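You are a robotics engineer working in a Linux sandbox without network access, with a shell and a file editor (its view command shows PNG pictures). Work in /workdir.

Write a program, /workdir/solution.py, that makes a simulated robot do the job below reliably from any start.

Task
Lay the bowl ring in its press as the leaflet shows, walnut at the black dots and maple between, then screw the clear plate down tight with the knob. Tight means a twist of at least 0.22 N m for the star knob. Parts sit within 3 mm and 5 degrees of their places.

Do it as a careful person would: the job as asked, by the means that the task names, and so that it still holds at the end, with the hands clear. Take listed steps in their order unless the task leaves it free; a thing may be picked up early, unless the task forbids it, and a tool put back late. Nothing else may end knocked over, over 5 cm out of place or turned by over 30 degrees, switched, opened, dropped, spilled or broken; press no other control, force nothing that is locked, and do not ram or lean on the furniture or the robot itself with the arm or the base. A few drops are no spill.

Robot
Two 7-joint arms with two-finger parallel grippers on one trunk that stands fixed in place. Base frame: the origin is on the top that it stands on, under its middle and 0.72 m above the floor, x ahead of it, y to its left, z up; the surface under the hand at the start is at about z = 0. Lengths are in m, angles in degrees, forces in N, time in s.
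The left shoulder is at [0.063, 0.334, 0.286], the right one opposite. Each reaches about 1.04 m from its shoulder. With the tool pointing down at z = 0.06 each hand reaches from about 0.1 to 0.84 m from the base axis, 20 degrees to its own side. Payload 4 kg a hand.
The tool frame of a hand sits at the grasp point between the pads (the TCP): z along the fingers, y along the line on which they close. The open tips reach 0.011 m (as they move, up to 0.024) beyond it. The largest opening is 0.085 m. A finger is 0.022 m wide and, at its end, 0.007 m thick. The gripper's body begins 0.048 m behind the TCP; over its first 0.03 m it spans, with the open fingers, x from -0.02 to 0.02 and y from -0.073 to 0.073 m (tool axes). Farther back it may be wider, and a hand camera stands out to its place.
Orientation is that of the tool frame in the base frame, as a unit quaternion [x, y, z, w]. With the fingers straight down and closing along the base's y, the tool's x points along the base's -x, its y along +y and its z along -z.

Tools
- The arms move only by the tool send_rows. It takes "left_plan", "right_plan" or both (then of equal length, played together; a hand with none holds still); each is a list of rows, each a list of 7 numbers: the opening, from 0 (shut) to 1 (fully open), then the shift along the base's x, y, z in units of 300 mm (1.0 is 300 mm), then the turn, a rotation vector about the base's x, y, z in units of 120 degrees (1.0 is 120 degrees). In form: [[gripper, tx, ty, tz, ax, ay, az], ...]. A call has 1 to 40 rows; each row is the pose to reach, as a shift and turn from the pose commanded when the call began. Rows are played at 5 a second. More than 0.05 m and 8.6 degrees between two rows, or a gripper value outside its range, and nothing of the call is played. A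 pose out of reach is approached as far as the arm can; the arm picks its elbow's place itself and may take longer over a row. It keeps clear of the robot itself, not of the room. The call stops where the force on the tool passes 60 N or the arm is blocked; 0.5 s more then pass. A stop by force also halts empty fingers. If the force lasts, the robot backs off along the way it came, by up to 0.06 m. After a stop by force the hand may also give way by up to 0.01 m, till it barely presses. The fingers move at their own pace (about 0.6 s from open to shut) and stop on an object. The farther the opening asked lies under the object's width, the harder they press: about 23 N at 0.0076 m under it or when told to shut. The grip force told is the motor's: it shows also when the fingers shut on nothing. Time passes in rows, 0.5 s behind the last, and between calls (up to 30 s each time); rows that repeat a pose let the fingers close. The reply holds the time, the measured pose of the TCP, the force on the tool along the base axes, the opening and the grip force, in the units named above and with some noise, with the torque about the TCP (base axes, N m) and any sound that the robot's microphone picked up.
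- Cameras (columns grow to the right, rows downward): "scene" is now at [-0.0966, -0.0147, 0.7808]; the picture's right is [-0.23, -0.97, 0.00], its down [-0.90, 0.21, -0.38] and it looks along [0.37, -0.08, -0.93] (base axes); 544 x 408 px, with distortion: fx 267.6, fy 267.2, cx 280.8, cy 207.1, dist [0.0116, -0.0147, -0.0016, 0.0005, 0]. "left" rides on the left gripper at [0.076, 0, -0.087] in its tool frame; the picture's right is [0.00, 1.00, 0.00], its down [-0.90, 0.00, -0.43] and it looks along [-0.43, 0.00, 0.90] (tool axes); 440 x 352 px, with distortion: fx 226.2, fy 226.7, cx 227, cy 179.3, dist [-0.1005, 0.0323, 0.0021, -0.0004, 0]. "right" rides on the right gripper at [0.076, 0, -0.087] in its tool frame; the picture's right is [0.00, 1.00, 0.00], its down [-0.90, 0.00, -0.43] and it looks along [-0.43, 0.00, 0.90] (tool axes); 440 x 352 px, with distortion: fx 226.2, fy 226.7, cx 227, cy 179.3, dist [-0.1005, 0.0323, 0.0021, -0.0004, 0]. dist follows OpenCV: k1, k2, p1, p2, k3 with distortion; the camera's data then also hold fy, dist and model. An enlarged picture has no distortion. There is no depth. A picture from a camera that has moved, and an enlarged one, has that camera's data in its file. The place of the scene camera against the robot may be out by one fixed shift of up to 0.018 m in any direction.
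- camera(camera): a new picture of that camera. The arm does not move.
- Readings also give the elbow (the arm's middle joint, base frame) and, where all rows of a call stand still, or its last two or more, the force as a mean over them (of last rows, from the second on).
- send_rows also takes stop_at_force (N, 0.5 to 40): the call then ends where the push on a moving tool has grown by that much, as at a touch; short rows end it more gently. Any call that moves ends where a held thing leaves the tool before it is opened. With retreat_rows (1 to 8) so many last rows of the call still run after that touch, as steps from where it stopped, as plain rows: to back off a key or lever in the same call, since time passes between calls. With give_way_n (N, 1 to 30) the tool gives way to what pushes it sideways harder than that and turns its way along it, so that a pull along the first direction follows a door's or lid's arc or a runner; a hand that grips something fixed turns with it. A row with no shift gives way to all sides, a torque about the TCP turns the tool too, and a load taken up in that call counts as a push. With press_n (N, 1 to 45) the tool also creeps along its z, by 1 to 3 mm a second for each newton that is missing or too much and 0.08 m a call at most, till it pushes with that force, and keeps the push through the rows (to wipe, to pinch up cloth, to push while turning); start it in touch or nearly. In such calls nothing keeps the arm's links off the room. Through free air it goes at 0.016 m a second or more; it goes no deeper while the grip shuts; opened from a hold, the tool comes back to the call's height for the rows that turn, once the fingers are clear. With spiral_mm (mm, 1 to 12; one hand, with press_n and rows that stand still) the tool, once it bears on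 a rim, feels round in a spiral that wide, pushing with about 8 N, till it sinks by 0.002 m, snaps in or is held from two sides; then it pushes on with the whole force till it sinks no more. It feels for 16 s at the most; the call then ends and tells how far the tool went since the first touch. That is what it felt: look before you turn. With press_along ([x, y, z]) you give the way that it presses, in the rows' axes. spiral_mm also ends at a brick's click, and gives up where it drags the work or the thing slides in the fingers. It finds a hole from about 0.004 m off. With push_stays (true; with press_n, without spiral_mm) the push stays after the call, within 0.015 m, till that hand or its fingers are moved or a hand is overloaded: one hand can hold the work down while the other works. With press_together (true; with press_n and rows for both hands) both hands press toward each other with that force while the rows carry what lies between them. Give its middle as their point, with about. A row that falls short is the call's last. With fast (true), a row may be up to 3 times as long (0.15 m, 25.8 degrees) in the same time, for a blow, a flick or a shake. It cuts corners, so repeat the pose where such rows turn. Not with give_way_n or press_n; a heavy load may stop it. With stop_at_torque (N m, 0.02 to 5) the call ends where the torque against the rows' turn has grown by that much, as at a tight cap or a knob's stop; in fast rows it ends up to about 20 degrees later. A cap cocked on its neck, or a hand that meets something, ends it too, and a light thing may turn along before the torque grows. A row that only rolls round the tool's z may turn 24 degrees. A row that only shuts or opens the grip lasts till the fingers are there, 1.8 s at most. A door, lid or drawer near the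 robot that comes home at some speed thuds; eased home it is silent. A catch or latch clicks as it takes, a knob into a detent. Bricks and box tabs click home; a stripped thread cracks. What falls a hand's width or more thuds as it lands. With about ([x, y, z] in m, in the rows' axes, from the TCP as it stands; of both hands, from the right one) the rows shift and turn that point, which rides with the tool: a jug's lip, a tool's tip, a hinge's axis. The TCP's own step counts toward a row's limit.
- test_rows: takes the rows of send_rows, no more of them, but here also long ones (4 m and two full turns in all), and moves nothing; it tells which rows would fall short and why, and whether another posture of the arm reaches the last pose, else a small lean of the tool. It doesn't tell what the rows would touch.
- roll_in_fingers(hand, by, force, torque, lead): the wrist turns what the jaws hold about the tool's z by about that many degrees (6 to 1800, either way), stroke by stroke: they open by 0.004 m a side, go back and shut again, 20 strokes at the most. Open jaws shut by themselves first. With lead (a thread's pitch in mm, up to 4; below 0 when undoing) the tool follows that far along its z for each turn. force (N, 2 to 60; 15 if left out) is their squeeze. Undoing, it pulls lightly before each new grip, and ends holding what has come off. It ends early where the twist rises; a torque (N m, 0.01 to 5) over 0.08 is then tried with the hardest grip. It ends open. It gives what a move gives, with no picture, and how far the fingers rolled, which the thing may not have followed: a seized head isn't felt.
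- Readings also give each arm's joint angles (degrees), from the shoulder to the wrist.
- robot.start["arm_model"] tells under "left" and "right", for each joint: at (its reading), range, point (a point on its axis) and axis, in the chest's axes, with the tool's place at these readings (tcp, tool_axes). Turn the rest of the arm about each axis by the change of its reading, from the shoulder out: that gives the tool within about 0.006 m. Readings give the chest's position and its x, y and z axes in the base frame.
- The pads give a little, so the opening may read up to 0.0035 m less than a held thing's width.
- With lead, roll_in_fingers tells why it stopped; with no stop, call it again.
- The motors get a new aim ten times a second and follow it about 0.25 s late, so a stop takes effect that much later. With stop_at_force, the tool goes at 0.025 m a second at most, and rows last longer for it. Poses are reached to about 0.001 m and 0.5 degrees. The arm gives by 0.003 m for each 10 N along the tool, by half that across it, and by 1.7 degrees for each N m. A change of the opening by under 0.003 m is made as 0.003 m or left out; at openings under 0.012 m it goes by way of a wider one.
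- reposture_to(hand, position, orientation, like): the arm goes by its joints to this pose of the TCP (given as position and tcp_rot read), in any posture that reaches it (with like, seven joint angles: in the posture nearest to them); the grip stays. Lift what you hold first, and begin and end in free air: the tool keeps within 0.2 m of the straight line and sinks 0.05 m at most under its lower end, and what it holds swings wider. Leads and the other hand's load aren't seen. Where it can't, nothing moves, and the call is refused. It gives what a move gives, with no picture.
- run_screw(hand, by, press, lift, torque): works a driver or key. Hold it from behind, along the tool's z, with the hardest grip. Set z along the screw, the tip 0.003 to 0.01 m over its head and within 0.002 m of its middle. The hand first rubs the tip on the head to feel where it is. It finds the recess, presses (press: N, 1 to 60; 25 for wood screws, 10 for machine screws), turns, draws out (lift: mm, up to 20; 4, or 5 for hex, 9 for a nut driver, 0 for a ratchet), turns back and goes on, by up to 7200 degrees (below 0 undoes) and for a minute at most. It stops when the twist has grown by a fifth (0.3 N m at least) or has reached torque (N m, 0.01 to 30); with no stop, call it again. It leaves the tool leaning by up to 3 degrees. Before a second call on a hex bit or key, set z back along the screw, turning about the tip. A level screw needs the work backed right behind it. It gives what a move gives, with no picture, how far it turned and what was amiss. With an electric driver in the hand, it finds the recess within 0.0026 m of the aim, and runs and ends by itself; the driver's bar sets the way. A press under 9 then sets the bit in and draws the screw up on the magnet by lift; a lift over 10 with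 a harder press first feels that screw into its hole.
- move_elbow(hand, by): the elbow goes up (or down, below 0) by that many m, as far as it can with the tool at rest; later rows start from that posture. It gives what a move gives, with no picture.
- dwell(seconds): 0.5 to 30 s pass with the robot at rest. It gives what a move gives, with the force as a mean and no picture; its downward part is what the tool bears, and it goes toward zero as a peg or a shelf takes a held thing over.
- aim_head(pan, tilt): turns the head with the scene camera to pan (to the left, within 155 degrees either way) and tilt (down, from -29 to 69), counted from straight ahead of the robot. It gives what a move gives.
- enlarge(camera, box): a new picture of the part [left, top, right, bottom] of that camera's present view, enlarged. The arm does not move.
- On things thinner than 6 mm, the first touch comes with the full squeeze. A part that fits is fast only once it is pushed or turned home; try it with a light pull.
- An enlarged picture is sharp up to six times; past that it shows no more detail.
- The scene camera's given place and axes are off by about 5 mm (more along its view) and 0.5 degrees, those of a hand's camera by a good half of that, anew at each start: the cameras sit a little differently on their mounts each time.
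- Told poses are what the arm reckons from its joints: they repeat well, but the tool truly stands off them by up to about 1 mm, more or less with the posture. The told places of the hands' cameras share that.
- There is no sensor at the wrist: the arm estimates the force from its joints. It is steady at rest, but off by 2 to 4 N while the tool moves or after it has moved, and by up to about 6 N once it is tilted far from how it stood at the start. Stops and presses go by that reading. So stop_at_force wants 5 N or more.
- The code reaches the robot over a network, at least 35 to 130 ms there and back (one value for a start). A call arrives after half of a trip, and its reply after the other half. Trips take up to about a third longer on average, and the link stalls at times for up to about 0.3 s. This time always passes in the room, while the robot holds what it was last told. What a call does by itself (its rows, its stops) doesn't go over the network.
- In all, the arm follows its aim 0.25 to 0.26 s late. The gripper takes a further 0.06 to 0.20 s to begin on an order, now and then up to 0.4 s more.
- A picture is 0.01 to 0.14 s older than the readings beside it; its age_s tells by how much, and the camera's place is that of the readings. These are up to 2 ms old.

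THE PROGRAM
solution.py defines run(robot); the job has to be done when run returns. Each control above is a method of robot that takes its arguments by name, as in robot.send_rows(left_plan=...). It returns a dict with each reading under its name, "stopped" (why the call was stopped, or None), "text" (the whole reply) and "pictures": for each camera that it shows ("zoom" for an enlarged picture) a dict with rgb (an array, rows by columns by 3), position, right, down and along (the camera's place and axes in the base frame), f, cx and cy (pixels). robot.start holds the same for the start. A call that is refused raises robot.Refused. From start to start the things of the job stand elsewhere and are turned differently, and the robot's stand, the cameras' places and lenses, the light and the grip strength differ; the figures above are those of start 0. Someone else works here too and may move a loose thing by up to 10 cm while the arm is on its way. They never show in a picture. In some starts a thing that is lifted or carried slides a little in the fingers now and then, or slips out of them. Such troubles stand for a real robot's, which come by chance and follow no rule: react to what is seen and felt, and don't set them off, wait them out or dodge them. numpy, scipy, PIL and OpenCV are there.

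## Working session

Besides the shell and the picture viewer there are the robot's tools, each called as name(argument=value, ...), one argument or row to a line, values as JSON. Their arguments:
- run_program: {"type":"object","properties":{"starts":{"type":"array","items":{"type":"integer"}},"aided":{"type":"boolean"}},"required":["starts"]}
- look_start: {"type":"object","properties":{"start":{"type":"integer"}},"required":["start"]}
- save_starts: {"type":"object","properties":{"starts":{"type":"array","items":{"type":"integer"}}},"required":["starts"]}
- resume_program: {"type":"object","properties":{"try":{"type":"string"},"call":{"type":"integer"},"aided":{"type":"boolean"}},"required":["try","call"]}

Start 0 reads:
time_s: 0.0
left_position: [0.4601, -0.0026, 0.3773]
left_tcp_rot: [0.0, 1.0, 0.0, -0.001]
left_ft_force: [0.0, 0.0, 0.0]
left_wrist_torque: [0.0, 0.0, 0.0]
left_width: 0.0851
left_grip_force: 0.0
left_joint angles: [39.4, 29.7, -0.5, 53.8, 0.2, 96.6, 140.2]
left_elbow: [0.225, 0.202, 0.6509]
right_position: [0.4514, -0.6167, 0.2945]
right_tcp_rot: [0.0, 1.0, 0.0, 0.0]
right_ft_force: [0.0, 0.0, 0.0]
right_wrist_torque: [0.0, 0.0, 0.0]
right_width: 0.0851
right_grip_force: 0.0
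right_joint angles: [-20.2, 25.7, 25.8, 77.5, -11.1, 79.3, -134.2]
right_elbow: [0.2318, -0.3999, 0.6639]
chest position: [0.0, -0.0002, 0.2858]
chest axes: [[1.0, -0.0002, 0.0], [0.0002, 1.0, 0.0], [0.0, 0.0, 1.0]]
head pan, tilt: [-13.1, 68.0]
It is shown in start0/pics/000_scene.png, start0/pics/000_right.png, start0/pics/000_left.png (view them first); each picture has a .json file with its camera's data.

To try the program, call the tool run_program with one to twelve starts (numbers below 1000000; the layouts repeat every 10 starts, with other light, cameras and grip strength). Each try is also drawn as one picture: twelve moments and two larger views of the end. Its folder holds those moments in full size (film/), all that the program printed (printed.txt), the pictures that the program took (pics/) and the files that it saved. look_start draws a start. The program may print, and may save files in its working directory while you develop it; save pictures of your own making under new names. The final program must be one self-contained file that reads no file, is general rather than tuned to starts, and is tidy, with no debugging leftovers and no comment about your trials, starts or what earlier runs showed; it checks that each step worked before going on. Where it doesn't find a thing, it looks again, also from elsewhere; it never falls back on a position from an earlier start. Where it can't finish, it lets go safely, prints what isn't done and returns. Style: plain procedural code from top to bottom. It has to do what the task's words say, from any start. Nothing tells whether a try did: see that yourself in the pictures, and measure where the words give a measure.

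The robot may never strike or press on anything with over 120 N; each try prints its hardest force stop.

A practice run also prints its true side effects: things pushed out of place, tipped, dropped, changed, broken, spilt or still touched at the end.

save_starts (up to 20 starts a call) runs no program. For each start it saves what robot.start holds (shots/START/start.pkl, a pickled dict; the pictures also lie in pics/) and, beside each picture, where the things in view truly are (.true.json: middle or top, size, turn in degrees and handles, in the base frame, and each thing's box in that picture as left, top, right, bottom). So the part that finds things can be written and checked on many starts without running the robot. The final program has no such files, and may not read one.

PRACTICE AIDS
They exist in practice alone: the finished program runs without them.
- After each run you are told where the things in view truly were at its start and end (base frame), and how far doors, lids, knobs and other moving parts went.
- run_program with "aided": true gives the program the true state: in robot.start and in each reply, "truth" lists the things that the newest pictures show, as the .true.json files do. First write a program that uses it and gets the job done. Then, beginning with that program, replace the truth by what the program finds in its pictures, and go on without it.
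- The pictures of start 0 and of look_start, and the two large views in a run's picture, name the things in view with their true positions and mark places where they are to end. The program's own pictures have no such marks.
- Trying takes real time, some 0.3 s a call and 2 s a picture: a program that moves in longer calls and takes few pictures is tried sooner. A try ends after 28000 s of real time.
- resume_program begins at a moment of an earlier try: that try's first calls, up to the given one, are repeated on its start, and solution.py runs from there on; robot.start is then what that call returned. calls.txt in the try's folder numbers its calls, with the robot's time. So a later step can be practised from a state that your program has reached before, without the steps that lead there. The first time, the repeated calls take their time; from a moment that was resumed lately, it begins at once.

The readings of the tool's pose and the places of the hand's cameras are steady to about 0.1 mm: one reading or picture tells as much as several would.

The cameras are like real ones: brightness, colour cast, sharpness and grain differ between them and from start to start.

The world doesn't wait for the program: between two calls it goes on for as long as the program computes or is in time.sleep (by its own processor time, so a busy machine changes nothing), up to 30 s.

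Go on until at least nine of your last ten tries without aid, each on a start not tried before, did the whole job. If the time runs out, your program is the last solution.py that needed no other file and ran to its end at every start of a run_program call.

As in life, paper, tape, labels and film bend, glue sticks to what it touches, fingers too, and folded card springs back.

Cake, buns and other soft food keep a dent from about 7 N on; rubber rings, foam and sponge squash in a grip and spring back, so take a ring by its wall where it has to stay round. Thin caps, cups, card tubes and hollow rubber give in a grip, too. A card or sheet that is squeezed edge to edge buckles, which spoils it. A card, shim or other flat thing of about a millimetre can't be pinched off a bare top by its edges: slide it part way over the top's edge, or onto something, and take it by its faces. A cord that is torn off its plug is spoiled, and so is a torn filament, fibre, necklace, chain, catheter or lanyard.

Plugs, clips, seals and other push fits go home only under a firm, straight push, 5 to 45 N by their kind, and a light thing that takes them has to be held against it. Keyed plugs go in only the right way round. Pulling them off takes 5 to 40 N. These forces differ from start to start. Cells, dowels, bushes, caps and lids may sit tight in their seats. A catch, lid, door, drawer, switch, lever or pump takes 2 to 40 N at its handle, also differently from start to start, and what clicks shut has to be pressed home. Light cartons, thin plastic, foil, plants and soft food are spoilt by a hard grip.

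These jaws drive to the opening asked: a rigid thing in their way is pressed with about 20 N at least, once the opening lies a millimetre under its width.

```bash
cd /workdir; ls -laR . | head -50; cat start0/pics/*.json; nproc; free -g
```

```text
.:
total 16
drwxr-xr-x  4 agent agent 4096 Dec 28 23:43 .
drwxr-xr-x 22 root  root  4096 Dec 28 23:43 ..
drwxr-xr-x  2 agent agent 4096 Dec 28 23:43 pics
drwxr-xr-x  3 agent agent 4096 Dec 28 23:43 start0

./pics:
total 8
drwxr-xr-x 2 agent agent 4096 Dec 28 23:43 .
drwxr-xr-x 4 agent agent 4096 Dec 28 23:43 ..

./start0:
total 12
drwxr-xr-x 3 agent agent 4096 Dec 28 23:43 .
drwxr-xr-x 4 agent agent 4096 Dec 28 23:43 ..
drwxr-xr-x 2 agent agent 4096 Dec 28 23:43 pics

./start0/pics:
total 772
drwxr-xr-x 2 agent agent   4096 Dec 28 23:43 .
drwxr-xr-x 3 agent agent   4096 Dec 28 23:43 ..
-rw-r--r-- 1 agent agent    274 Jan  1  1970 000_left.json
-rw-r--r-- 1 agent agent 220569 Jan  1  1970 000_left.png
-rw-r--r-- 1 agent agent    273 Jan  1  1970 000_right.json
-rw-r--r-- 1 agent agent 213161 Jan  1  1970 000_right.png
-rw-r--r-- 1 agent agent    278 Jan  1  1970 000_scene.json
-rw-r--r-- 1 agent agent 330241 Jan  1  1970 000_scene.png
{"position": [0.383, -0.0029, 0.4641], "right": [0.0009, 1.0, 0.0009], "down": [0.9037, -0.0013, 0.4283], "along": [0.4283, 0.0005, -0.9037], "f": 226.2, "cx": 227.0, "cy": 179.3, "fy": 226.7, "dist": [-0.1005, 0.0323, 0.0021, -0.0004, 0], "model": "radial", "age_s": 0.042}{"position": [0.3756, -0.6177, 0.3809], "right": [0.0017, 1.0, 0.0], "down": [0.9031, -0.0016, 0.4293], "along": [0.4293, -0.0008, -0.9031], "f": 226.2, "cx": 227.0, "cy": 179.3, "fy": 226.7, "dist": [-0.1005, 0.0323, 0.0021, -0.0004, 0], "model": "radial", "age_s": 0.046}{"position": [-0.0966, -0.0147, 0.7808], "right": [-0.2262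, -0.9741, 0.0], "down": [-0.903, 0.2097, -0.3751], "along": [0.3653, -0.0848, -0.927], "f": 267.6, "cx": 280.8, "cy": 207.1, "fy": 267.2, "dist": [0.0116, -0.0147, -0.0016, 0.0005, 0], "model": "radial", "age_s": 0.031}2
               total        used        free      shared  buff/cache   available
Mem:               3           0           3           0           0           3
Swap:              0           0           0
```

View /workdir/start0/pics/000_scene.png

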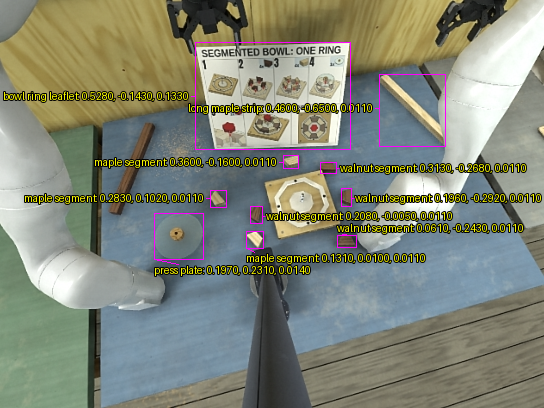

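View /workdir/start0/pics/000_left.png

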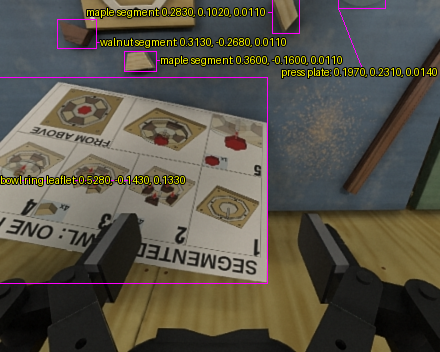

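View /workdir/start0/pics/000_right.png

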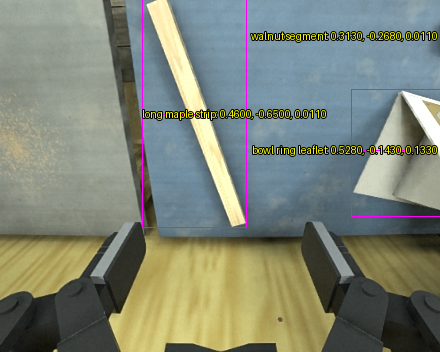

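save_starts(
  starts=[0,1,2,3,4,5,6,7,8,9,10,11,12,13,14,15,16,17,18,19],
)

```text
shots/0: start.pkl, pics/000_scene.true.json, pics/000_right.true.json, pics/000_left.true.json
shots/1: start.pkl, pics/000_scene.true.json, pics/000_right.true.json, pics/000_left.true.json
shots/2: start.pkl, pics/000_scene.true.json, pics/000_right.true.json, pics/000_left.true.json
shots/3: start.pkl, pics/000_scene.true.json, pics/000_right.true.json, pics/000_left.true.json
shots/4: start.pkl, pics/000_scene.true.json, pics/000_right.true.json, pics/000_left.true.json
shots/5: start.pkl, pics/000_scene.true.json, pics/000_right.true.json, pics/000_left.true.json
shots/6: start.pkl, pics/000_scene.true.json, pics/000_right.true.json, pics/000_left.true.json
shots/7: start.pkl, pics/000_scene.true.json, pics/000_right.true.json, pics/000_left.true.json
shots/8: start.pkl, pics/000_scene.true.json, pics/000_right.true.json, pics/000_left.true.json
shots/9: start.pkl, pics/000_scene.true.json, pics/000_right.true.json, pics/000_left.true.json
shots/10: start.pkl, pics/000_scene.true.json, pics/000_right.true.json, pics/000_left.true.json
shots/11: start.pkl, pics/000_scene.true.json, pics/000_right.true.json, pics/000_left.true.json
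shots/12: start.pkl, pics/000_scene.true.json, pics/000_right.true.json, pics/000_left.true.json
shots/13: start.pkl, pics/000_scene.true.json, pics/000_right.true.json, pics/000_left.true.json
shots/14: start.pkl, pics/000_scene.true.json, pics/000_right.true.json, pics/000_left.true.json
shots/15: start.pkl, pics/000_scene.true.json, pics/000_right.true.json, pics/000_left.true.json
shots/16: start.pkl, pics/000_scene.true.json, pics/000_right.true.json, pics/000_left.true.json
shots/17: start.pkl, pics/000_scene.true.json, pics/000_right.true.json, pics/000_left.true.json
shots/18: start.pkl, pics/000_scene.true.json, pics/000_right.true.json, pics/000_left.true.json
shots/19: start.pkl, pics/000_scene.true.json, pics/000_right.true.json, pics/000_left.true.json
```

```bash
cd /workdir; ls -R shots/0; cat shots/0/pics/000_scene.true.json; python3 -c "
import pickle
s=pickle.load(open('shots/0/start.pkl','rb'))
for k,v in s.items():
    if k=='pictures':
        for c,p in v.items(): print(c,{a:(b if a!='rgb' else b.shape) for a,b in p.items()})
    else: print(k,':',v)
"; python3 -c "import cv2,scipy,numpy,sys;print(cv2.__version__,scipy.__version__,numpy.__version__,sys.version)"; pip list 2>/dev/null
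```

```text
shots/0:
pics
start.pkl

shots/0/pics:
000_left.json
000_left.png
000_left.true.json
000_right.json
000_right.png
000_right.true.json
000_scene.json
000_scene.png
000_scene.true.json
{"time_s": 0.0, "things": [{"name": "walnut segment", "centre": [0.196, -0.292, 0.011], "size": [0.052, 0.028, 0.022], "yaw": 161.0, "tilt": 0, "foot_top_z": [0.0, 0.022], "box": [341, 188, 351, 206]}, {"name": "walnut segment", "centre": [0.061, -0.243, 0.011], "size": [0.052, 0.028, 0.022], "yaw": 77.0, "tilt": 0, "foot_top_z": [0.0, 0.022], "box": [337, 235, 356, 247]}, {"name": "maple segment", "centre": [0.131, 0.01, 0.011], "size": [0.052, 0.028, 0.022], "yaw": 30.0, "tilt": 0, "foot_top_z": [0.0, 0.022], "box": [246, 231, 263, 248]}, {"name": "walnut segment", "centre": [0.208, -0.005, 0.011], "size": [0.052, 0.028, 0.022], "yaw": 155.0, "tilt": 0, "foot_top_z": [0.0, 0.022], "box": [250, 206, 262, 223]}, {"name": "maple segment", "centre": [0.36, -0.16, 0.011], "size": [0.052, 0.028, 0.022], "yaw": -85.0, "tilt": 0, "foot_top_z": [0.0, 0.022], "box": [283, 155, 298, 168]}, {"name": "walnut segment", "centre": [0.313, -0.268, 0.011], "size": [0.052, 0.028, 0.022], "yaw": 72.0, "tilt": 0, "foot_top_z": [0.0, 0.022], "box": [320, 162, 336, 173]}, {"name": "maple segment", "centre": [0.283, 0.102, 0.011], "size": [0.052, 0.028, 0.022], "yaw": -153.0, "tilt": 0, "foot_top_z": [0.0, 0.022], "box": [210, 190, 226, 207]}, {"name": "press plate", "centre": [0.197, 0.231, 0.014], "size": [0.142, 0.142, 0.028], "yaw": -89.0, "tilt": 0, "foot_top_z": [0.0, 0.028], "box": [154, 213, 203, 259]}, {"name": "long maple strip", "centre": [0.46, -0.65, 0.011], "size": [0.38, 0.028, 0.022], "yaw": 18.0, "tilt": 0, "foot_top_z": [0.0, 0.022], "box": [379, 74, 445, 146]}, {"name": "bowl ring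 leaflet", "centre": [0.528, -0.143, 0.133], "size": [0.42, 0.193, 0.265], "yaw": -102.0, "tilt": 0, "foot_top_z": [0.0, 0.265], "box": [195, 42, 350, 149]}]}stopped : None
text : time_s: 0.0
left_position: [0.4601, -0.0026, 0.3773]
left_tcp_rot: [0.0, 1.0, 0.0, -0.001]
left_ft_force: [0.0, 0.0, 0.0]
left_wrist_torque: [0.0, 0.0, 0.0]
left_width: 0.0851
left_grip_force: 0.0
left_joint angles: [39.4, 29.7, -0.5, 53.8, 0.2, 96.6, 140.2]
left_elbow: [0.225, 0.202, 0.6509]
right_position: [0.4514, -0.6167, 0.2945]
right_tcp_rot: [0.0, 1.0, 0.0, 0.0]
right_ft_force: [0.0, 0.0, 0.0]
right_wrist_torque: [0.0, 0.0, 0.0]
right_width: 0.0851
right_grip_force: 0.0
right_joint angles: [-20.2, 25.7, 25.8, 77.5, -11.1, 79.3, -134.2]
right_elbow: [0.2318, -0.3999, 0.6639]
chest position: [0.0, -0.0002, 0.2858]
chest axes: [[1.0, -0.0002, 0.0], [0.0002, 1.0, 0.0], [0.0, 0.0, 1.0]]
head pan, tilt: [-13.1, 68.0]
time_s : 0.0
left_position : [0.4601, -0.0026, 0.3773]
left_tcp_rot : [0.0, 1.0, 0.0, -0.001]
left_ft_force : [0.0, 0.0, 0.0]
left_wrist_torque : [0.0, 0.0, 0.0]
left_width : 0.0851
left_grip_force : 0.0
left_joint angles : [39.4, 29.7, -0.5, 53.8, 0.2, 96.6, 140.2]
left_elbow : [0.225, 0.202, 0.6509]
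right_position : [0.4514, -0.6167, 0.2945]
right_tcp_rot : [0.0, 1.0, 0.0, 0.0]
right_ft_force : [0.0, 0.0, 0.0]
right_wrist_torque : [0.0, 0.0, 0.0]
right_width : 0.0851
right_grip_force : 0.0
right_joint angles : [-20.2, 25.7, 25.8, 77.5, -11.1, 79.3, -134.2]
right_elbow : [0.2318, -0.3999, 0.6639]
chest position : [0.0, -0.0002, 0.2858]
chest axes : [[1.0, -0.0002, 0.0], [0.0002, 1.0, 0.0], [0.0, 0.0, 1.0]]
head pan, tilt : [-13.1, 68.0]
scene {'position': array([-0.0966, -0.0147,  0.7808]), 'right': array([-0.2262, -0.9741,  0.    ]), 'down': array([-0.903 ,  0.2097, -0.3751]), 'along': array([ 0.3653, -0.0848, -0.927 ]), 'f': 267.6, 'cx': 280.8, 'cy': 207.1, 'fy': 267.2, 'dist': array([ 0.0116, -0.0147, -0.0016,  0.0005,  0.    ]), 'model': 'radial', 'age_s': 0.031, 'rgb': (408, 544, 3)}
right {'position': array([ 0.3756, -0.6177,  0.3809]), 'right': array([0.0017, 1.    , 0.    ]), 'down': array([ 0.9031, -0.0016,  0.4293]), 'along': array([ 4.293e-01, -8.000e-04, -9.031e-01]), 'f': 226.2, 'cx': 227.0, 'cy': 179.3, 'fy': 226.7, 'dist': array([-0.1005,  0.0323,  0.0021, -0.0004,  0.    ]), 'model': 'radial', 'age_s': 0.046, 'rgb': (352, 440, 3)}
left {'position': array([ 0.383 , -0.0029,  0.4641]), 'right': array([9.e-04, 1.e+00, 9.e-04]), 'down': array([ 0.9037, -0.0013,  0.4283]), 'along': array([ 4.283e-01,  5.000e-04, -9.037e-01]), 'f': 226.2, 'cx': 227.0, 'cy': 179.3, 'fy': 226.7, 'dist': array([-0.1005,  0.0323,  0.0021, -0.0004,  0.    ]), 'model': 'radial', 'age_s': 0.042, 'rgb': (352, 440, 3)}
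arm_model : {'left': {'at': [39.37, 29.69, -0.48, 53.83, 0.22, 96.55, 140.2], 'range': [[-175.0, 175.0], [-126.0, 126.0], [-175.0, 175.0], [2.0, 145.0], [-175.0, 175.0], [-117.0, 117.0], [-175.0, 175.0]], 'point': [[0.06, 0.33, -0.1283], [0.0634, 0.3342, 0.0], [0.148, 0.273, 0.1828], [0.2245, 0.202, 0.3656], [0.3796, 0.0647, 0.3892], [0.4604, -0.0028, 0.4011], [0.4601, -0.0028, 0.2337]], 'axis': [[0.0, 0.0, -1.0], [0.6343, 0.7731, 0.0], [0.3829, -0.3141, 0.8688], [0.6399, 0.7685, -0.0041], [0.7639, -0.6354, 0.1129], [0.6395, 0.7688, -0.0003], [-0.0011, 0.0005, -1.0]], 'slides': [False, False, False, False, False, False, False], 'tcp': [0.46, -0.0027, 0.0916], 'tool_axes': [[-1.0, -0.0007, 0.0011], [-0.0007, 1.0, 0.0005], [-0.0011, 0.0005, -1.0]]}, 'right': {'at': [-20.23, 25.73, 25.78, 77.46, -11.07, 79.26, -134.19], 'range': [[-175.0, 175.0], [-126.0, 126.0], [-175.0, 175.0], [2.0, 145.0], [-175.0, 175.0], [-117.0, 117.0], [-175.0, 175.0]], 'point': [[0.06, -0.33, -0.1283], [0.0581, -0.335, 0.0], [0.1416, -0.3726, 0.1896], [0.2316, -0.3997, 0.3779], [0.3787, -0.542, 0.3379], [0.4513, -0.6166, 0.3182], [0.4515, -0.6165, 0.1508]], 'axis': [[0.0, 0.0, 1.0], [0.3458, 0.9383, 0.0], [-0.4073, 0.1501, -0.9009], [0.679, 0.7095, -0.1888], [-0.6847, 0.7047, 0.186], [0.7173, 0.6968, -0.0001], [-0.0002, 0.0003, 1.0]], 'slides': [False, False, False, False, False, False, False], 'tcp': [0.4515, -0.6165, 0.0087], 'tool_axes': [[-1.0, 0.0003, -0.0002], [0.0003, 1.0, -0.0003], [0.0002, -0.0003, -1.0]]}}
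4.12.0 1.16.1 2.3.5 3.13.15 (main, Aug  5 2026, 12:25:43) [GCC 15.3.0]
```

```bash
cd /workdir; mkdir -p w; python3 -c "
from PIL import Image
for j in range(3):
    W=Image.new('RGB',(544*2*1+544,408*2))
    for i in range(6):
        k=j*6+i
        W.paste(Image.open(f'shots/{k}/pics/000_scene.png'),((i%3)*544,(i//3)*408))
    W.save(f'w/m{j}.png')
"
```

```text
(no output)
```

View /workdir/w/m0.png

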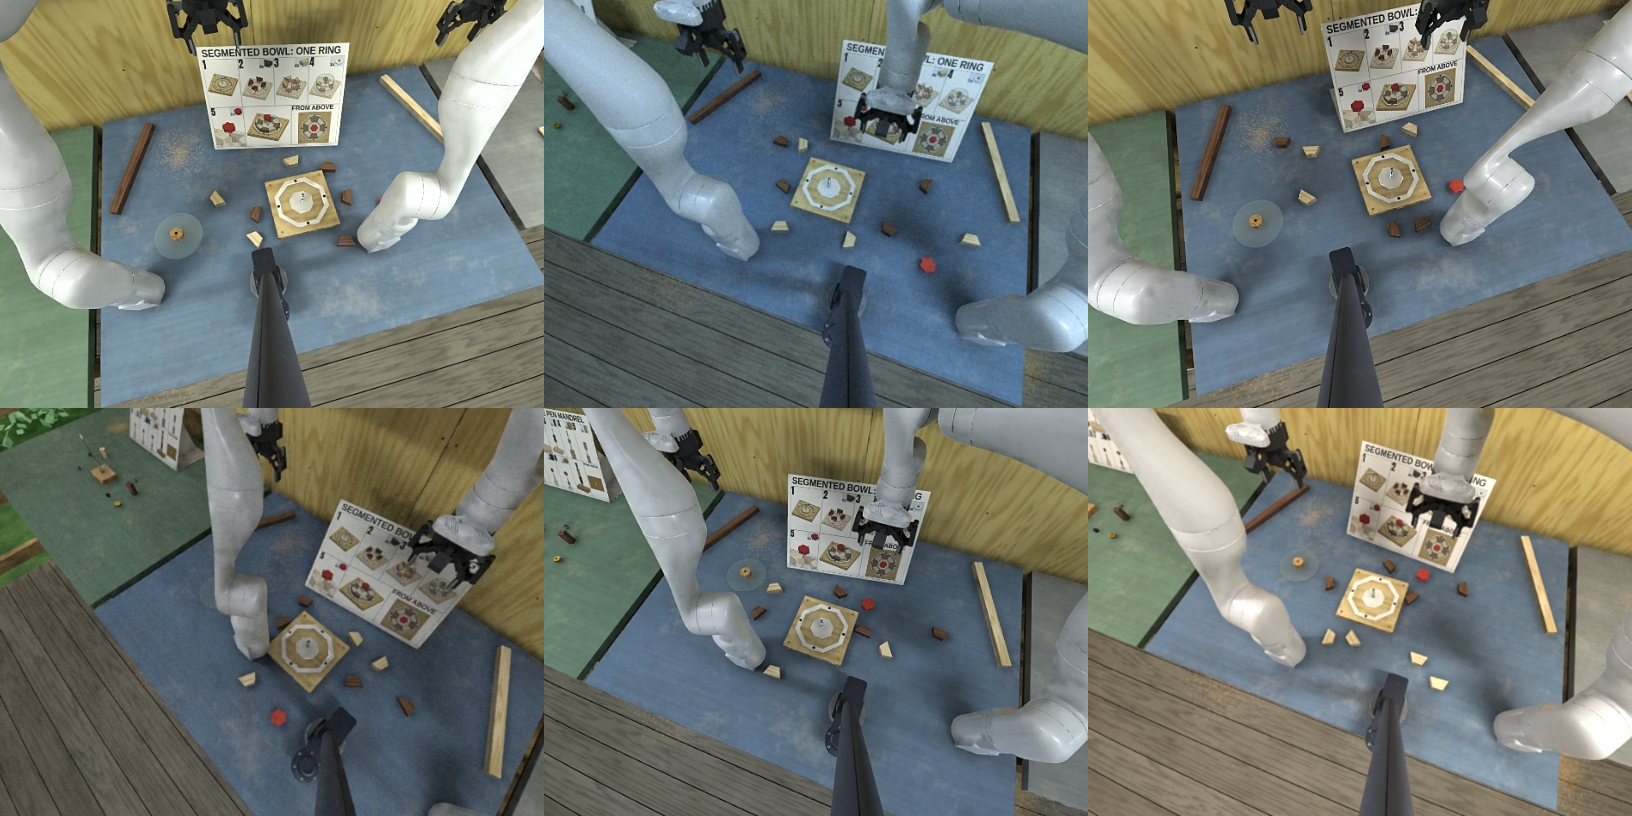

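View /workdir/w/m1.png

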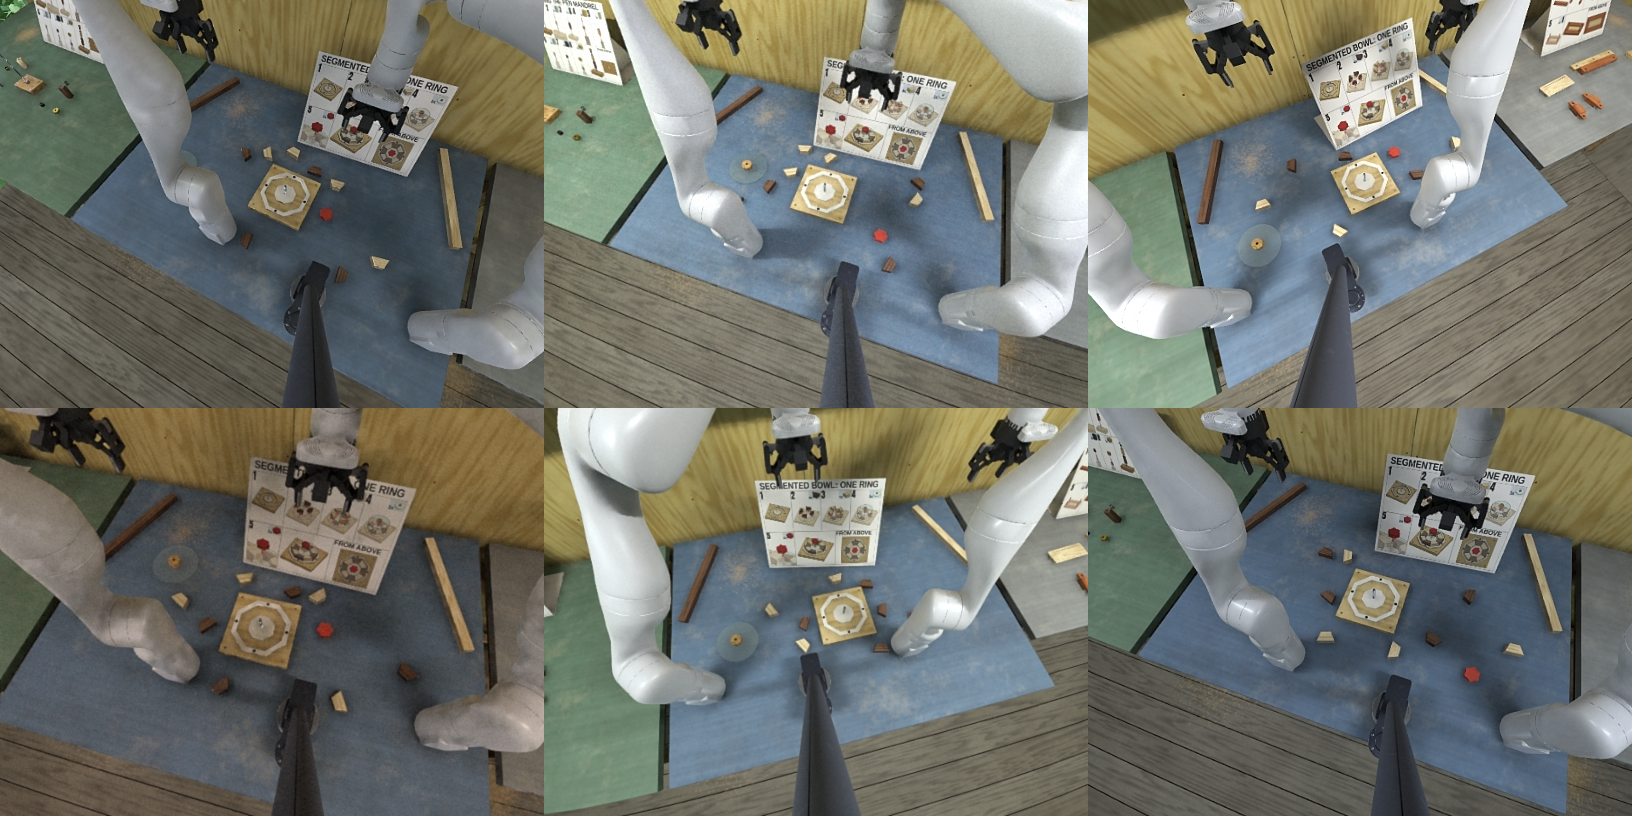

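```bash
cd /workdir; python3 -c "
import json,pickle
for k in range(10):
    s=pickle.load(open(f'shots/{k}/start.pkl','rb'))
    print('==',k,s['left_position'],s['right_position'],s['head pan, tilt'],s['pictures']['scene']['position'])
    seen=set()
    for c in ('scene','left','right'):
        for t in json.load(open(f'shots/{k}/pics/000_{c}.true.json'))['things']:
            key=(t['name'],tuple(t['centre']))
            if key in seen: continue
            seen.add(key)
            print('  ',t['name'],t['centre'],t['size'],t['yaw'],{a:b for a,b in t.items() if a not in ('name','centre','size','yaw','box','tilt','foot_top_z')})
"
```

```text
== 0 [0.4601, -0.0026, 0.3773] [0.4514, -0.6167, 0.2945] [-13.1, 68.0] [-0.0966 -0.0147  0.7808]
   walnut segment [0.196, -0.292, 0.011] [0.052, 0.028, 0.022] 161.0 {}
   walnut segment [0.061, -0.243, 0.011] [0.052, 0.028, 0.022] 77.0 {}
   maple segment [0.131, 0.01, 0.011] [0.052, 0.028, 0.022] 30.0 {}
   walnut segment [0.208, -0.005, 0.011] [0.052, 0.028, 0.022] 155.0 {}
   maple segment [0.36, -0.16, 0.011] [0.052, 0.028, 0.022] -85.0 {}
   walnut segment [0.313, -0.268, 0.011] [0.052, 0.028, 0.022] 72.0 {}
   maple segment [0.283, 0.102, 0.011] [0.052, 0.028, 0.022] -153.0 {}
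   press plate [0.197, 0.231, 0.014] [0.142, 0.142, 0.028] -89.0 {}
   long maple strip [0.46, -0.65, 0.011] [0.38, 0.028, 0.022] 18.0 {}
   bowl ring leaflet [0.528, -0.143, 0.133] [0.42, 0.193, 0.265] -102.0 {}
== 1 [0.3847, 0.453, 0.3211] [0.3743, 0.0371, 0.2481] [19.0, 64.5] [-0.0933  0.0231  0.7848]
   walnut segment [0.275, 0.289, 0.011] [0.052, 0.028, 0.022] 66.0 {}
   maple segment [0.281, -0.292, 0.011] [0.052, 0.028, 0.022] 94.0 {}
   walnut segment [0.422, -0.138, 0.011] [0.052, 0.028, 0.022] 170.0 {}
   maple segment [0.141, 0.246, 0.011] [0.052, 0.028, 0.022] 109.0 {}
   walnut segment [0.437, 0.367, 0.011] [0.052, 0.028, 0.022] 90.0 {}
   maple segment [0.165, 0.037, 0.011] [0.052, 0.028, 0.022] 1.0 {}
   walnut segment [0.235, -0.06, 0.011] [0.052, 0.028, 0.022] -107.0 {}
   maple segment [0.444, 0.289, 0.011] [0.052, 0.028, 0.022] 17.0 {}
   press plate [0.175, 0.51, 0.014] [0.142, 0.142, 0.028] -102.0 {}
   star knob [0.166, -0.187, 0.012] [0.043, 0.043, 0.023] 175.0 {}
   bowl ring leaflet [0.62, 0.011, 0.133] [0.42, 0.193, 0.265] -85.0 {}
   long walnut strip [0.57, 0.65, 0.011] [0.34, 0.028, 0.022] -22.0 {}
== 2 [0.4597, -0.0055, 0.3777] [0.4114, -0.3561, 0.3196] [-17.6, 68.4] [-0.0987 -0.0194  0.7803]
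   walnut segment [0.483, 0.088, 0.011] [0.052, 0.028, 0.022] -104.0 {}
   walnut segment [0.1, -0.238, 0.011] [0.052, 0.028, 0.022] 102.0 {}
   maple segment [0.271, 0.056, 0.011] [0.052, 0.028, 0.022] -138.0 {}
   walnut segment [0.107, -0.156, 0.011] [0.052, 0.028, 0.022] 178.0 {}
   maple segment [0.412, -0.322, 0.011] [0.052, 0.028, 0.022] 45.0 {}
   walnut segment [0.388, -0.226, 0.011] [0.052, 0.028, 0.022] -17.0 {}
   maple segment [0.423, 0.006, 0.011] [0.052, 0.028, 0.022] -104.0 {}
   press plate [0.239, 0.202, 0.014] [0.142, 0.142, 0.028] -95.0 {}
   star knob [0.178, -0.378, 0.012] [0.043, 0.043, 0.023] -98.0 {}
   bowl ring leaflet [0.563, -0.321, 0.133] [0.42, 0.193, 0.265] -90.0 {}
== 3 [0.4176, 0.6254, 0.2736] [0.3703, 0.0659, 0.3231] [44.4, 61.9] [-0.1067  0.0523  0.7882]
   walnut segment [0.283, 0.318, 0.011] [0.052, 0.028, 0.022] -71.0 {}
   maple segment [0.277, 0.007, 0.011] [0.052, 0.028, 0.022] -18.0 {}
   walnut segment [0.178, 0.036, 0.011] [0.052, 0.028, 0.022] 130.0 {}
   walnut segment [0.173, 0.32, 0.011] [0.052, 0.028, 0.022] 163.0 {}
   maple segment [0.294, 0.111, 0.011] [0.052, 0.028, 0.022] 67.0 {}
   walnut segment [0.228, -0.112, 0.011] [0.052, 0.028, 0.022] 66.0 {}
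   maple segment [-0.033, 0.258, 0.011] [0.052, 0.028, 0.022] -25.0 {}
   press plate [0.109, 0.56, 0.014] [0.142, 0.142, 0.028] -72.0 {}
   star knob [-0.045, 0.123, 0.012] [0.043, 0.043, 0.023] -134.0 {}
   long walnut strip [0.42, 0.7, 0.011] [0.34, 0.028, 0.022] -22.0 {}
   bowl ring leaflet [0.467, 0.174, 0.133] [0.42, 0.193, 0.265] -81.0 {}
== 4 [0.4174, 0.5947, 0.27] [0.3727, 0.0513, 0.2681] [19.7, 63.9] [-0.0927  0.0241  0.7856]
   walnut segment [0.249, 0.021, 0.011] [0.052, 0.028, 0.022] 83.0 {}
   maple segment [0.032, 0.238, 0.011] [0.052, 0.028, 0.022] 94.0 {}
   walnut segment [0.358, 0.141, 0.011] [0.052, 0.028, 0.022] -116.0 {}
   walnut segment [0.194, 0.371, 0.011] [0.052, 0.028, 0.022] 156.0 {}
   maple segment [0.206, -0.058, 0.011] [0.052, 0.028, 0.022] -150.0 {}
   walnut segment [0.317, -0.208, 0.011] [0.052, 0.028, 0.022] -96.0 {}
   maple segment [0.298, 0.357, 0.011] [0.052, 0.028, 0.022] 119.0 {}
   press plate [0.318, 0.475, 0.014] [0.142, 0.142, 0.028] -89.0 {}
   star knob [0.344, 0.035, 0.012] [0.043, 0.043, 0.023] 123.0 {}
   bowl ring leaflet [0.528, 0.162, 0.133] [0.42, 0.193, 0.265] -81.0 {}
   long walnut strip [0.47, 0.65, 0.011] [0.34, 0.028, 0.022] -22.0 {}
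== 5 [0.4146, 0.4425, 0.2975] [0.3751, 0.0268, 0.3142] [19.6, 64.4] [-0.0933  0.0237  0.785 ]
   walnut segment [0.454, 0.139, 0.011] [0.052, 0.028, 0.022] 50.0 {}
   maple segment [0.16, -0.042, 0.011] [0.052, 0.028, 0.022] -91.0 {}
   walnut segment [0.446, -0.12, 0.011] [0.052, 0.028, 0.022] -165.0 {}
   maple segment [0.135, 0.232, 0.011] [0.052, 0.028, 0.022] 1.0 {}
   walnut segment [0.319, 0.309, 0.011] [0.052, 0.028, 0.022] 18.0 {}
   maple segment [0.109, -0.115, 0.011] [0.052, 0.028, 0.022] -87.0 {}
   walnut segment [0.357, 0.035, 0.011] [0.052, 0.028, 0.022] 149.0 {}
   maple segment [0.154, 0.165, 0.011] [0.052, 0.028, 0.022] -129.0 {}
   press plate [0.356, 0.444, 0.014] [0.142, 0.142, 0.028] 109.0 {}
   star knob [0.454, 0.02, 0.012] [0.043, 0.043, 0.023] 125.0 {}
   bowl ring leaflet [0.622, 0.121, 0.133] [0.42, 0.193, 0.265] -96.0 {}
   long walnut strip [0.57, 0.65, 0.011] [0.34, 0.028, 0.022] -22.0 {}
== 6 [0.3894, 0.534, 0.336] [0.374, 0.0438, 0.2942] [26.9, 65.5] [-0.0984  0.0313  0.7837]
   walnut segment [0.06, 0.241, 0.011] [0.052, 0.028, 0.022] -172.0 {}
   maple segment [0.374, 0.056, 0.011] [0.052, 0.028, 0.022] -83.0 {}
   walnut segment [0.091, -0.071, 0.011] [0.052, 0.028, 0.022] 4.0 {}
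   maple segment [0.436, 0.247, 0.011] [0.052, 0.028, 0.022] 79.0 {}
   walnut segment [0.352, 0.404, 0.011] [0.052, 0.028, 0.022] 45.0 {}
   maple segment [0.177, -0.159, 0.011] [0.052, 0.028, 0.022] -79.0 {}
   walnut segment [0.396, 0.145, 0.011] [0.052, 0.028, 0.022] 92.0 {}
   maple segment [0.386, 0.334, 0.011] [0.052, 0.028, 0.022] -145.0 {}
   press plate [0.194, 0.606, 0.014] [0.142, 0.142, 0.028] -71.0 {}
   star knob [0.254, 0.047, 0.012] [0.043, 0.043, 0.023] 135.0 {}
   bowl ring leaflet [0.605, 0.059, 0.133] [0.42, 0.193, 0.265] -86.0 {}
   long walnut strip [0.52, 0.7, 0.011] [0.34, 0.028, 0.022] -22.0 {}
== 7 [0.4677, 0.5022, 0.3581] [0.4522, 0.0813, 0.3057] [17.7, 64.6] [-0.0929  0.0215  0.7847]
   walnut segment [0.274, 0.35, 0.011] [0.052, 0.028, 0.022] 169.0 {}
   maple segment [0.458, 0.178, 0.011] [0.052, 0.028, 0.022] 149.0 {}
   walnut segment [0.126, -0.122, 0.011] [0.052, 0.028, 0.022] -17.0 {}
   maple segment [0.466, 0.282, 0.011] [0.052, 0.028, 0.022] -75.0 {}
   maple segment [0.379, -0.165, 0.011] [0.052, 0.028, 0.022] -23.0 {}
   walnut segment [0.455, -0.162, 0.011] [0.052, 0.028, 0.022] 59.0 {}
   maple segment [0.351, 0.294, 0.011] [0.052, 0.028, 0.022] -61.0 {}
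   press plate [0.326, 0.457, 0.014] [0.142, 0.142, 0.028] -89.0 {}
   star knob [0.212, -0.072, 0.012] [0.043, 0.043, 0.023] 29.0 {}
   bowl ring leaflet [0.608, 0.053, 0.133] [0.42, 0.193, 0.265] -88.0 {}
   long walnut strip [0.57, 0.65, 0.011] [0.34, 0.028, 0.022] -22.0 {}
== 8 [0.4594, -0.004, 0.3742] [0.4391, -0.5627, 0.2946] [-25.8, 68.8] [-0.1027 -0.0277  0.7799]
   walnut segment [0.445, 0.016, 0.011] [0.052, 0.028, 0.022] 159.0 {}
   walnut segment [0.202, -0.386, 0.011] [0.052, 0.028, 0.022] -110.0 {}
   maple segment [0.339, 0.158, 0.011] [0.052, 0.028, 0.022] 85.0 {}
   walnut segment [0.394, -0.183, 0.011] [0.052, 0.028, 0.022] 67.0 {}
   maple segment [0.255, -0.595, 0.011] [0.052, 0.028, 0.022] -19.0 {}
   maple segment [0.131, -0.042, 0.011] [0.052, 0.028, 0.022] -145.0 {}
   press plate [0.207, 0.212, 0.014] [0.142, 0.142, 0.028] -104.0 {}
   star knob [0.323, -0.356, 0.012] [0.043, 0.043, 0.023] -157.0 {}
   bowl ring leaflet [0.556, -0.362, 0.133] [0.42, 0.193, 0.265] -84.0 {}
   long maple strip [0.51, -0.7, 0.011] [0.38, 0.028, 0.022] 18.0 {}
== 9 [0.354, 0.5178, 0.361] [0.3731, 0.049, 0.339] [13.9, 64.7] [-0.0918  0.0169  0.7846]
   walnut segment [0.185, 0.305, 0.011] [0.052, 0.028, 0.022] 141.0 {}
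   maple segment [0.061, -0.091, 0.011] [0.052, 0.028, 0.022] -153.0 {}
   walnut segment [0.345, 0.088, 0.011] [0.052, 0.028, 0.022] -57.0 {}
   maple segment [0.241, 0.403, 0.011] [0.052, 0.028, 0.022] 61.0 {}
   walnut segment [0.027, 0.207, 0.011] [0.052, 0.028, 0.022] -44.0 {}
   maple segment [0.348, 0.013, 0.011] [0.052, 0.028, 0.022] -45.0 {}
   walnut segment [0.178, -0.252, 0.011] [0.052, 0.028, 0.022] -127.0 {}
   maple segment [0.355, 0.243, 0.011] [0.052, 0.028, 0.022] -69.0 {}
   press plate [0.361, 0.472, 0.014] [0.142, 0.142, 0.028] -94.0 {}
   star knob [0.245, -0.023, 0.012] [0.043, 0.043, 0.023] -19.0 {}
   bowl ring leaflet [0.505, 0.055, 0.133] [0.42, 0.193, 0.265] -93.0 {}
   long walnut strip [0.47, 0.65, 0.011] [0.34, 0.028, 0.022] -22.0 {}
```

```bash
cd /workdir; cat > solution.py <<'EOF'
import numpy as np
def run(robot):
    print(robot.start.get("truth"))
    for box in ([190,38,355,155],[195,55,275,110],[270,55,350,110],[205,100,290,152],[285,100,345,152],[260,165,345,245],[150,205,210,265]):
        r=robot.enlarge(camera="scene",box=box)
        print(r["text"]); print({k:(v if k!='rgb' else v.shape) for k,v in r["pictures"]["zoom"].items()})
EOF
```

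```text
(no output)
```

run_program(
  starts=[0],
  aided=true,
)

```text
start 0: the program ran to its end; ended at 1 s after 7 calls; force stops 0; side effects: none; picture: runs/002_start0/film.png
truly, at the start (base frame, m): walnut segment middle [0.196, -0.292, 0.011], turned 161.0 degrees; walnut segment middle [0.061, -0.243, 0.011], turned 77.0 degrees; maple segment middle [0.131, 0.01, 0.011], turned 30.0 degrees; walnut segment middle [0.208, -0.005, 0.011], turned 155.0 degrees; maple segment middle [0.36, -0.16, 0.011], turned -85.0 degrees; walnut segment middle [0.313, -0.268, 0.011], turned 72.0 degrees; maple segment middle [0.283, 0.102, 0.011], turned -153.0 degrees; press plate middle [0.197, 0.231, 0.014], turned -89.0 degrees; long maple strip middle [0.46, -0.65, 0.011], turned 18.0 degrees; bowl ring leaflet middle [0.528, -0.143, 0.133], turned -102.0 degrees
truly, at the end (base frame, m): walnut segment middle [0.196, -0.292, 0.011], turned 161.0 degrees; walnut segment middle [0.061, -0.243, 0.011], turned 77.0 degrees; maple segment middle [0.131, 0.01, 0.011], turned 30.0 degrees; walnut segment middle [0.208, -0.005, 0.011], turned 155.0 degrees; maple segment middle [0.36, -0.16, 0.011], turned -85.0 degrees; walnut segment middle [0.313, -0.268, 0.011], turned 72.0 degrees; maple segment middle [0.283, 0.102, 0.011], turned -153.0 degrees; press plate middle [0.197, 0.231, 0.014], turned -89.0 degrees; long maple strip middle [0.46, -0.65, 0.011], turned 18.0 degrees; bowl ring leaflet middle [0.528, -0.143, 0.133], turned -102.0 degrees
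0.142, 0.028], 'yaw': -89.0, 'tilt': 0, 'foot_top_z': [0.0, 0.028]}, {'name': 'long maple strip', 'centre': [0.46, -0.65, 0.011], 'size': [0.38, 0.028, 0.022], 'yaw': 18.0, 'tilt': 0, 'foot_top_z': [0.0, 0.022]}, {'name': 'bowl ring leaflet', 'centre': [0.528, -0.143, 0.133], 'size': [0.42, 0.193, 0.265], 'yaw': -102.0, 'tilt': 0, 'foot_top_z': [0.0, 0.265]}]
3.30 times; it has an f, cx and cy of its own
{'position': array([-0.0966, -0.0147,  0.7808]), 'right': array([-0.226 , -0.9741,  0.    ]), 'down': array([-0.903 ,  0.2095, -0.3751]), 'along': array([ 0.3654, -0.0848, -0.927 ]), 'f': 884.1, 'cx': 299.3, 'cy': 568.9, 'age_s': 0.025, 'rgb': (410, 544, 3)}
6.82 times; it has an f, cx and cy of its own
{'position': array([-0.0966, -0.0147,  0.7808]), 'right': array([-0.226 , -0.9741,  0.    ]), 'down': array([-0.903 ,  0.2095, -0.3751]), 'along': array([ 0.3654, -0.0848, -0.927 ]), 'f': 1826.2, 'cx': 583.7, 'cy': 1052.6, 'age_s': 0.018, 'rgb': (410, 544, 3)}
6.82 times; it has an f, cx and cy of its own
{'position': array([-0.0966, -0.0147,  0.7808]), 'right': array([-0.226 , -0.9741,  0.    ]), 'down': array([-0.903 ,  0.2095, -0.3751]), 'along': array([ 0.3654, -0.0848, -0.927 ]), 'f': 1824.2, 'cx': 73.7, 'cy': 1051.4, 'age_s': 0.031, 'rgb': (410, 544, 3)}
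6.41 times; it has an f, cx and cy of its own
{'position': array([-0.0966, -0.0147,  0.7808]), 'right': array([-0.226 , -0.9741,  0.    ]), 'down': array([-0.903 ,  0.2095, -0.3751]), 'along': array([ 0.3654, -0.0848, -0.927 ]), 'f': 1715.3, 'cx': 485.0, 'cy': 723.7, 'age_s': 0.034, 'rgb': (410, 544, 3)}
7.91 times; it has an f, cx and cy of its own
{'position': array([-0.0966, -0.0147,  0.7808]), 'right': array([-0.226 , -0.9741,  0.    ]), 'down': array([-0.903 ,  0.2095, -0.3751]), 'along': array([ 0.3654, -0.0848, -0.927 ]), 'f': 2116.2, 'cx': 1.9, 'cy': 844.9, 'age_s': 0.047, 'rgb': (410, 544, 3)}
5.12 times; it has an f, cx and cy of its own
{'position': array([-0.0966, -0.0147,  0.7808]), 'right': array([-0.226 , -0.9741,  0.    ]), 'down': array([-0.903 ,  0.2095, -0.3751]), 'along': array([ 0.3654, -0.0848, -0.927 ]), 'f': 1369.1, 'cx': 160.9, 'cy': 215.3, 'age_s': 0.04, 'rgb': (410, 544, 3)}
6.81 times; it has an f, cx and cy of its own
{'position': array([-0.0966, -0.0147,  0.7808]), 'right': array([-0.226 , -0.9741,  0.    ]), 'down': array([-0.903 ,  0.2095, -0.3751]), 'along': array([ 0.3654, -0.0848, -0.927 ]), 'f': 1822.9, 'cx': 958.3, 'cy': 14.0, 'age_s': 0.019, 'rgb': (410, 544, 3)}
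```

```bash
cd /workdir; ls -R runs/002_start0; cat runs/002_start0/calls.txt; cat > w/mont.py <<'EOF'
import sys
from PIL import Image
def mont(files,out,cols=3,scale=1):
    ims=[Image.open(f).convert('RGB') for f in files]
    w=max(i.width for i in ims);h=max(i.height for i in ims)
    rows=(len(ims)+cols-1)//cols
    W=Image.new('RGB',(w*cols,h*rows))
    for k,i in enumerate(ims): W.paste(i,((k%cols)*w,(k//cols)*h))
    if scale!=1: W=W.resize((int(W.width*scale),int(W.height*scale)),Image.LANCZOS)
    W.save(out)
if __name__=='__main__':
    mont(sys.argv[4:],sys.argv[1],int(sys.argv[2]),float(sys.argv[3]))
EOF
python3 w/mont.py w/a.png 3 1 $(ls runs/002_start0/pics/*zoom*.png | tail -6)
```

```text
runs/002_start0:
calls.txt
film
film.png
pics
printed.txt
solution.py

runs/002_start0/film:
00_0s.png
01_0s.png
02_0s.png
03_0s.png
04_0s.png
05_0s.png
06_1s.png
07_1s.png
08_1s.png
09_1s.png
10_1s.png
11_1s.png

runs/002_start0/pics:
000_left.json
000_left.png
000_right.json
000_right.png
000_scene.json
000_scene.png
001_zoom.json
001_zoom.png
002_zoom.json
002_zoom.png
003_zoom.json
003_zoom.png
004_zoom.json
004_zoom.png
005_zoom.json
005_zoom.png
006_zoom.json
006_zoom.png
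007_zoom.json
007_zoom.png
1 0.1 s enlarge
2 0.1 s enlarge
3 0.2 s enlarge
4 0.3 s enlarge
5 0.3 s enlarge
6 0.4 s enlarge
7 0.5 s enlarge
```

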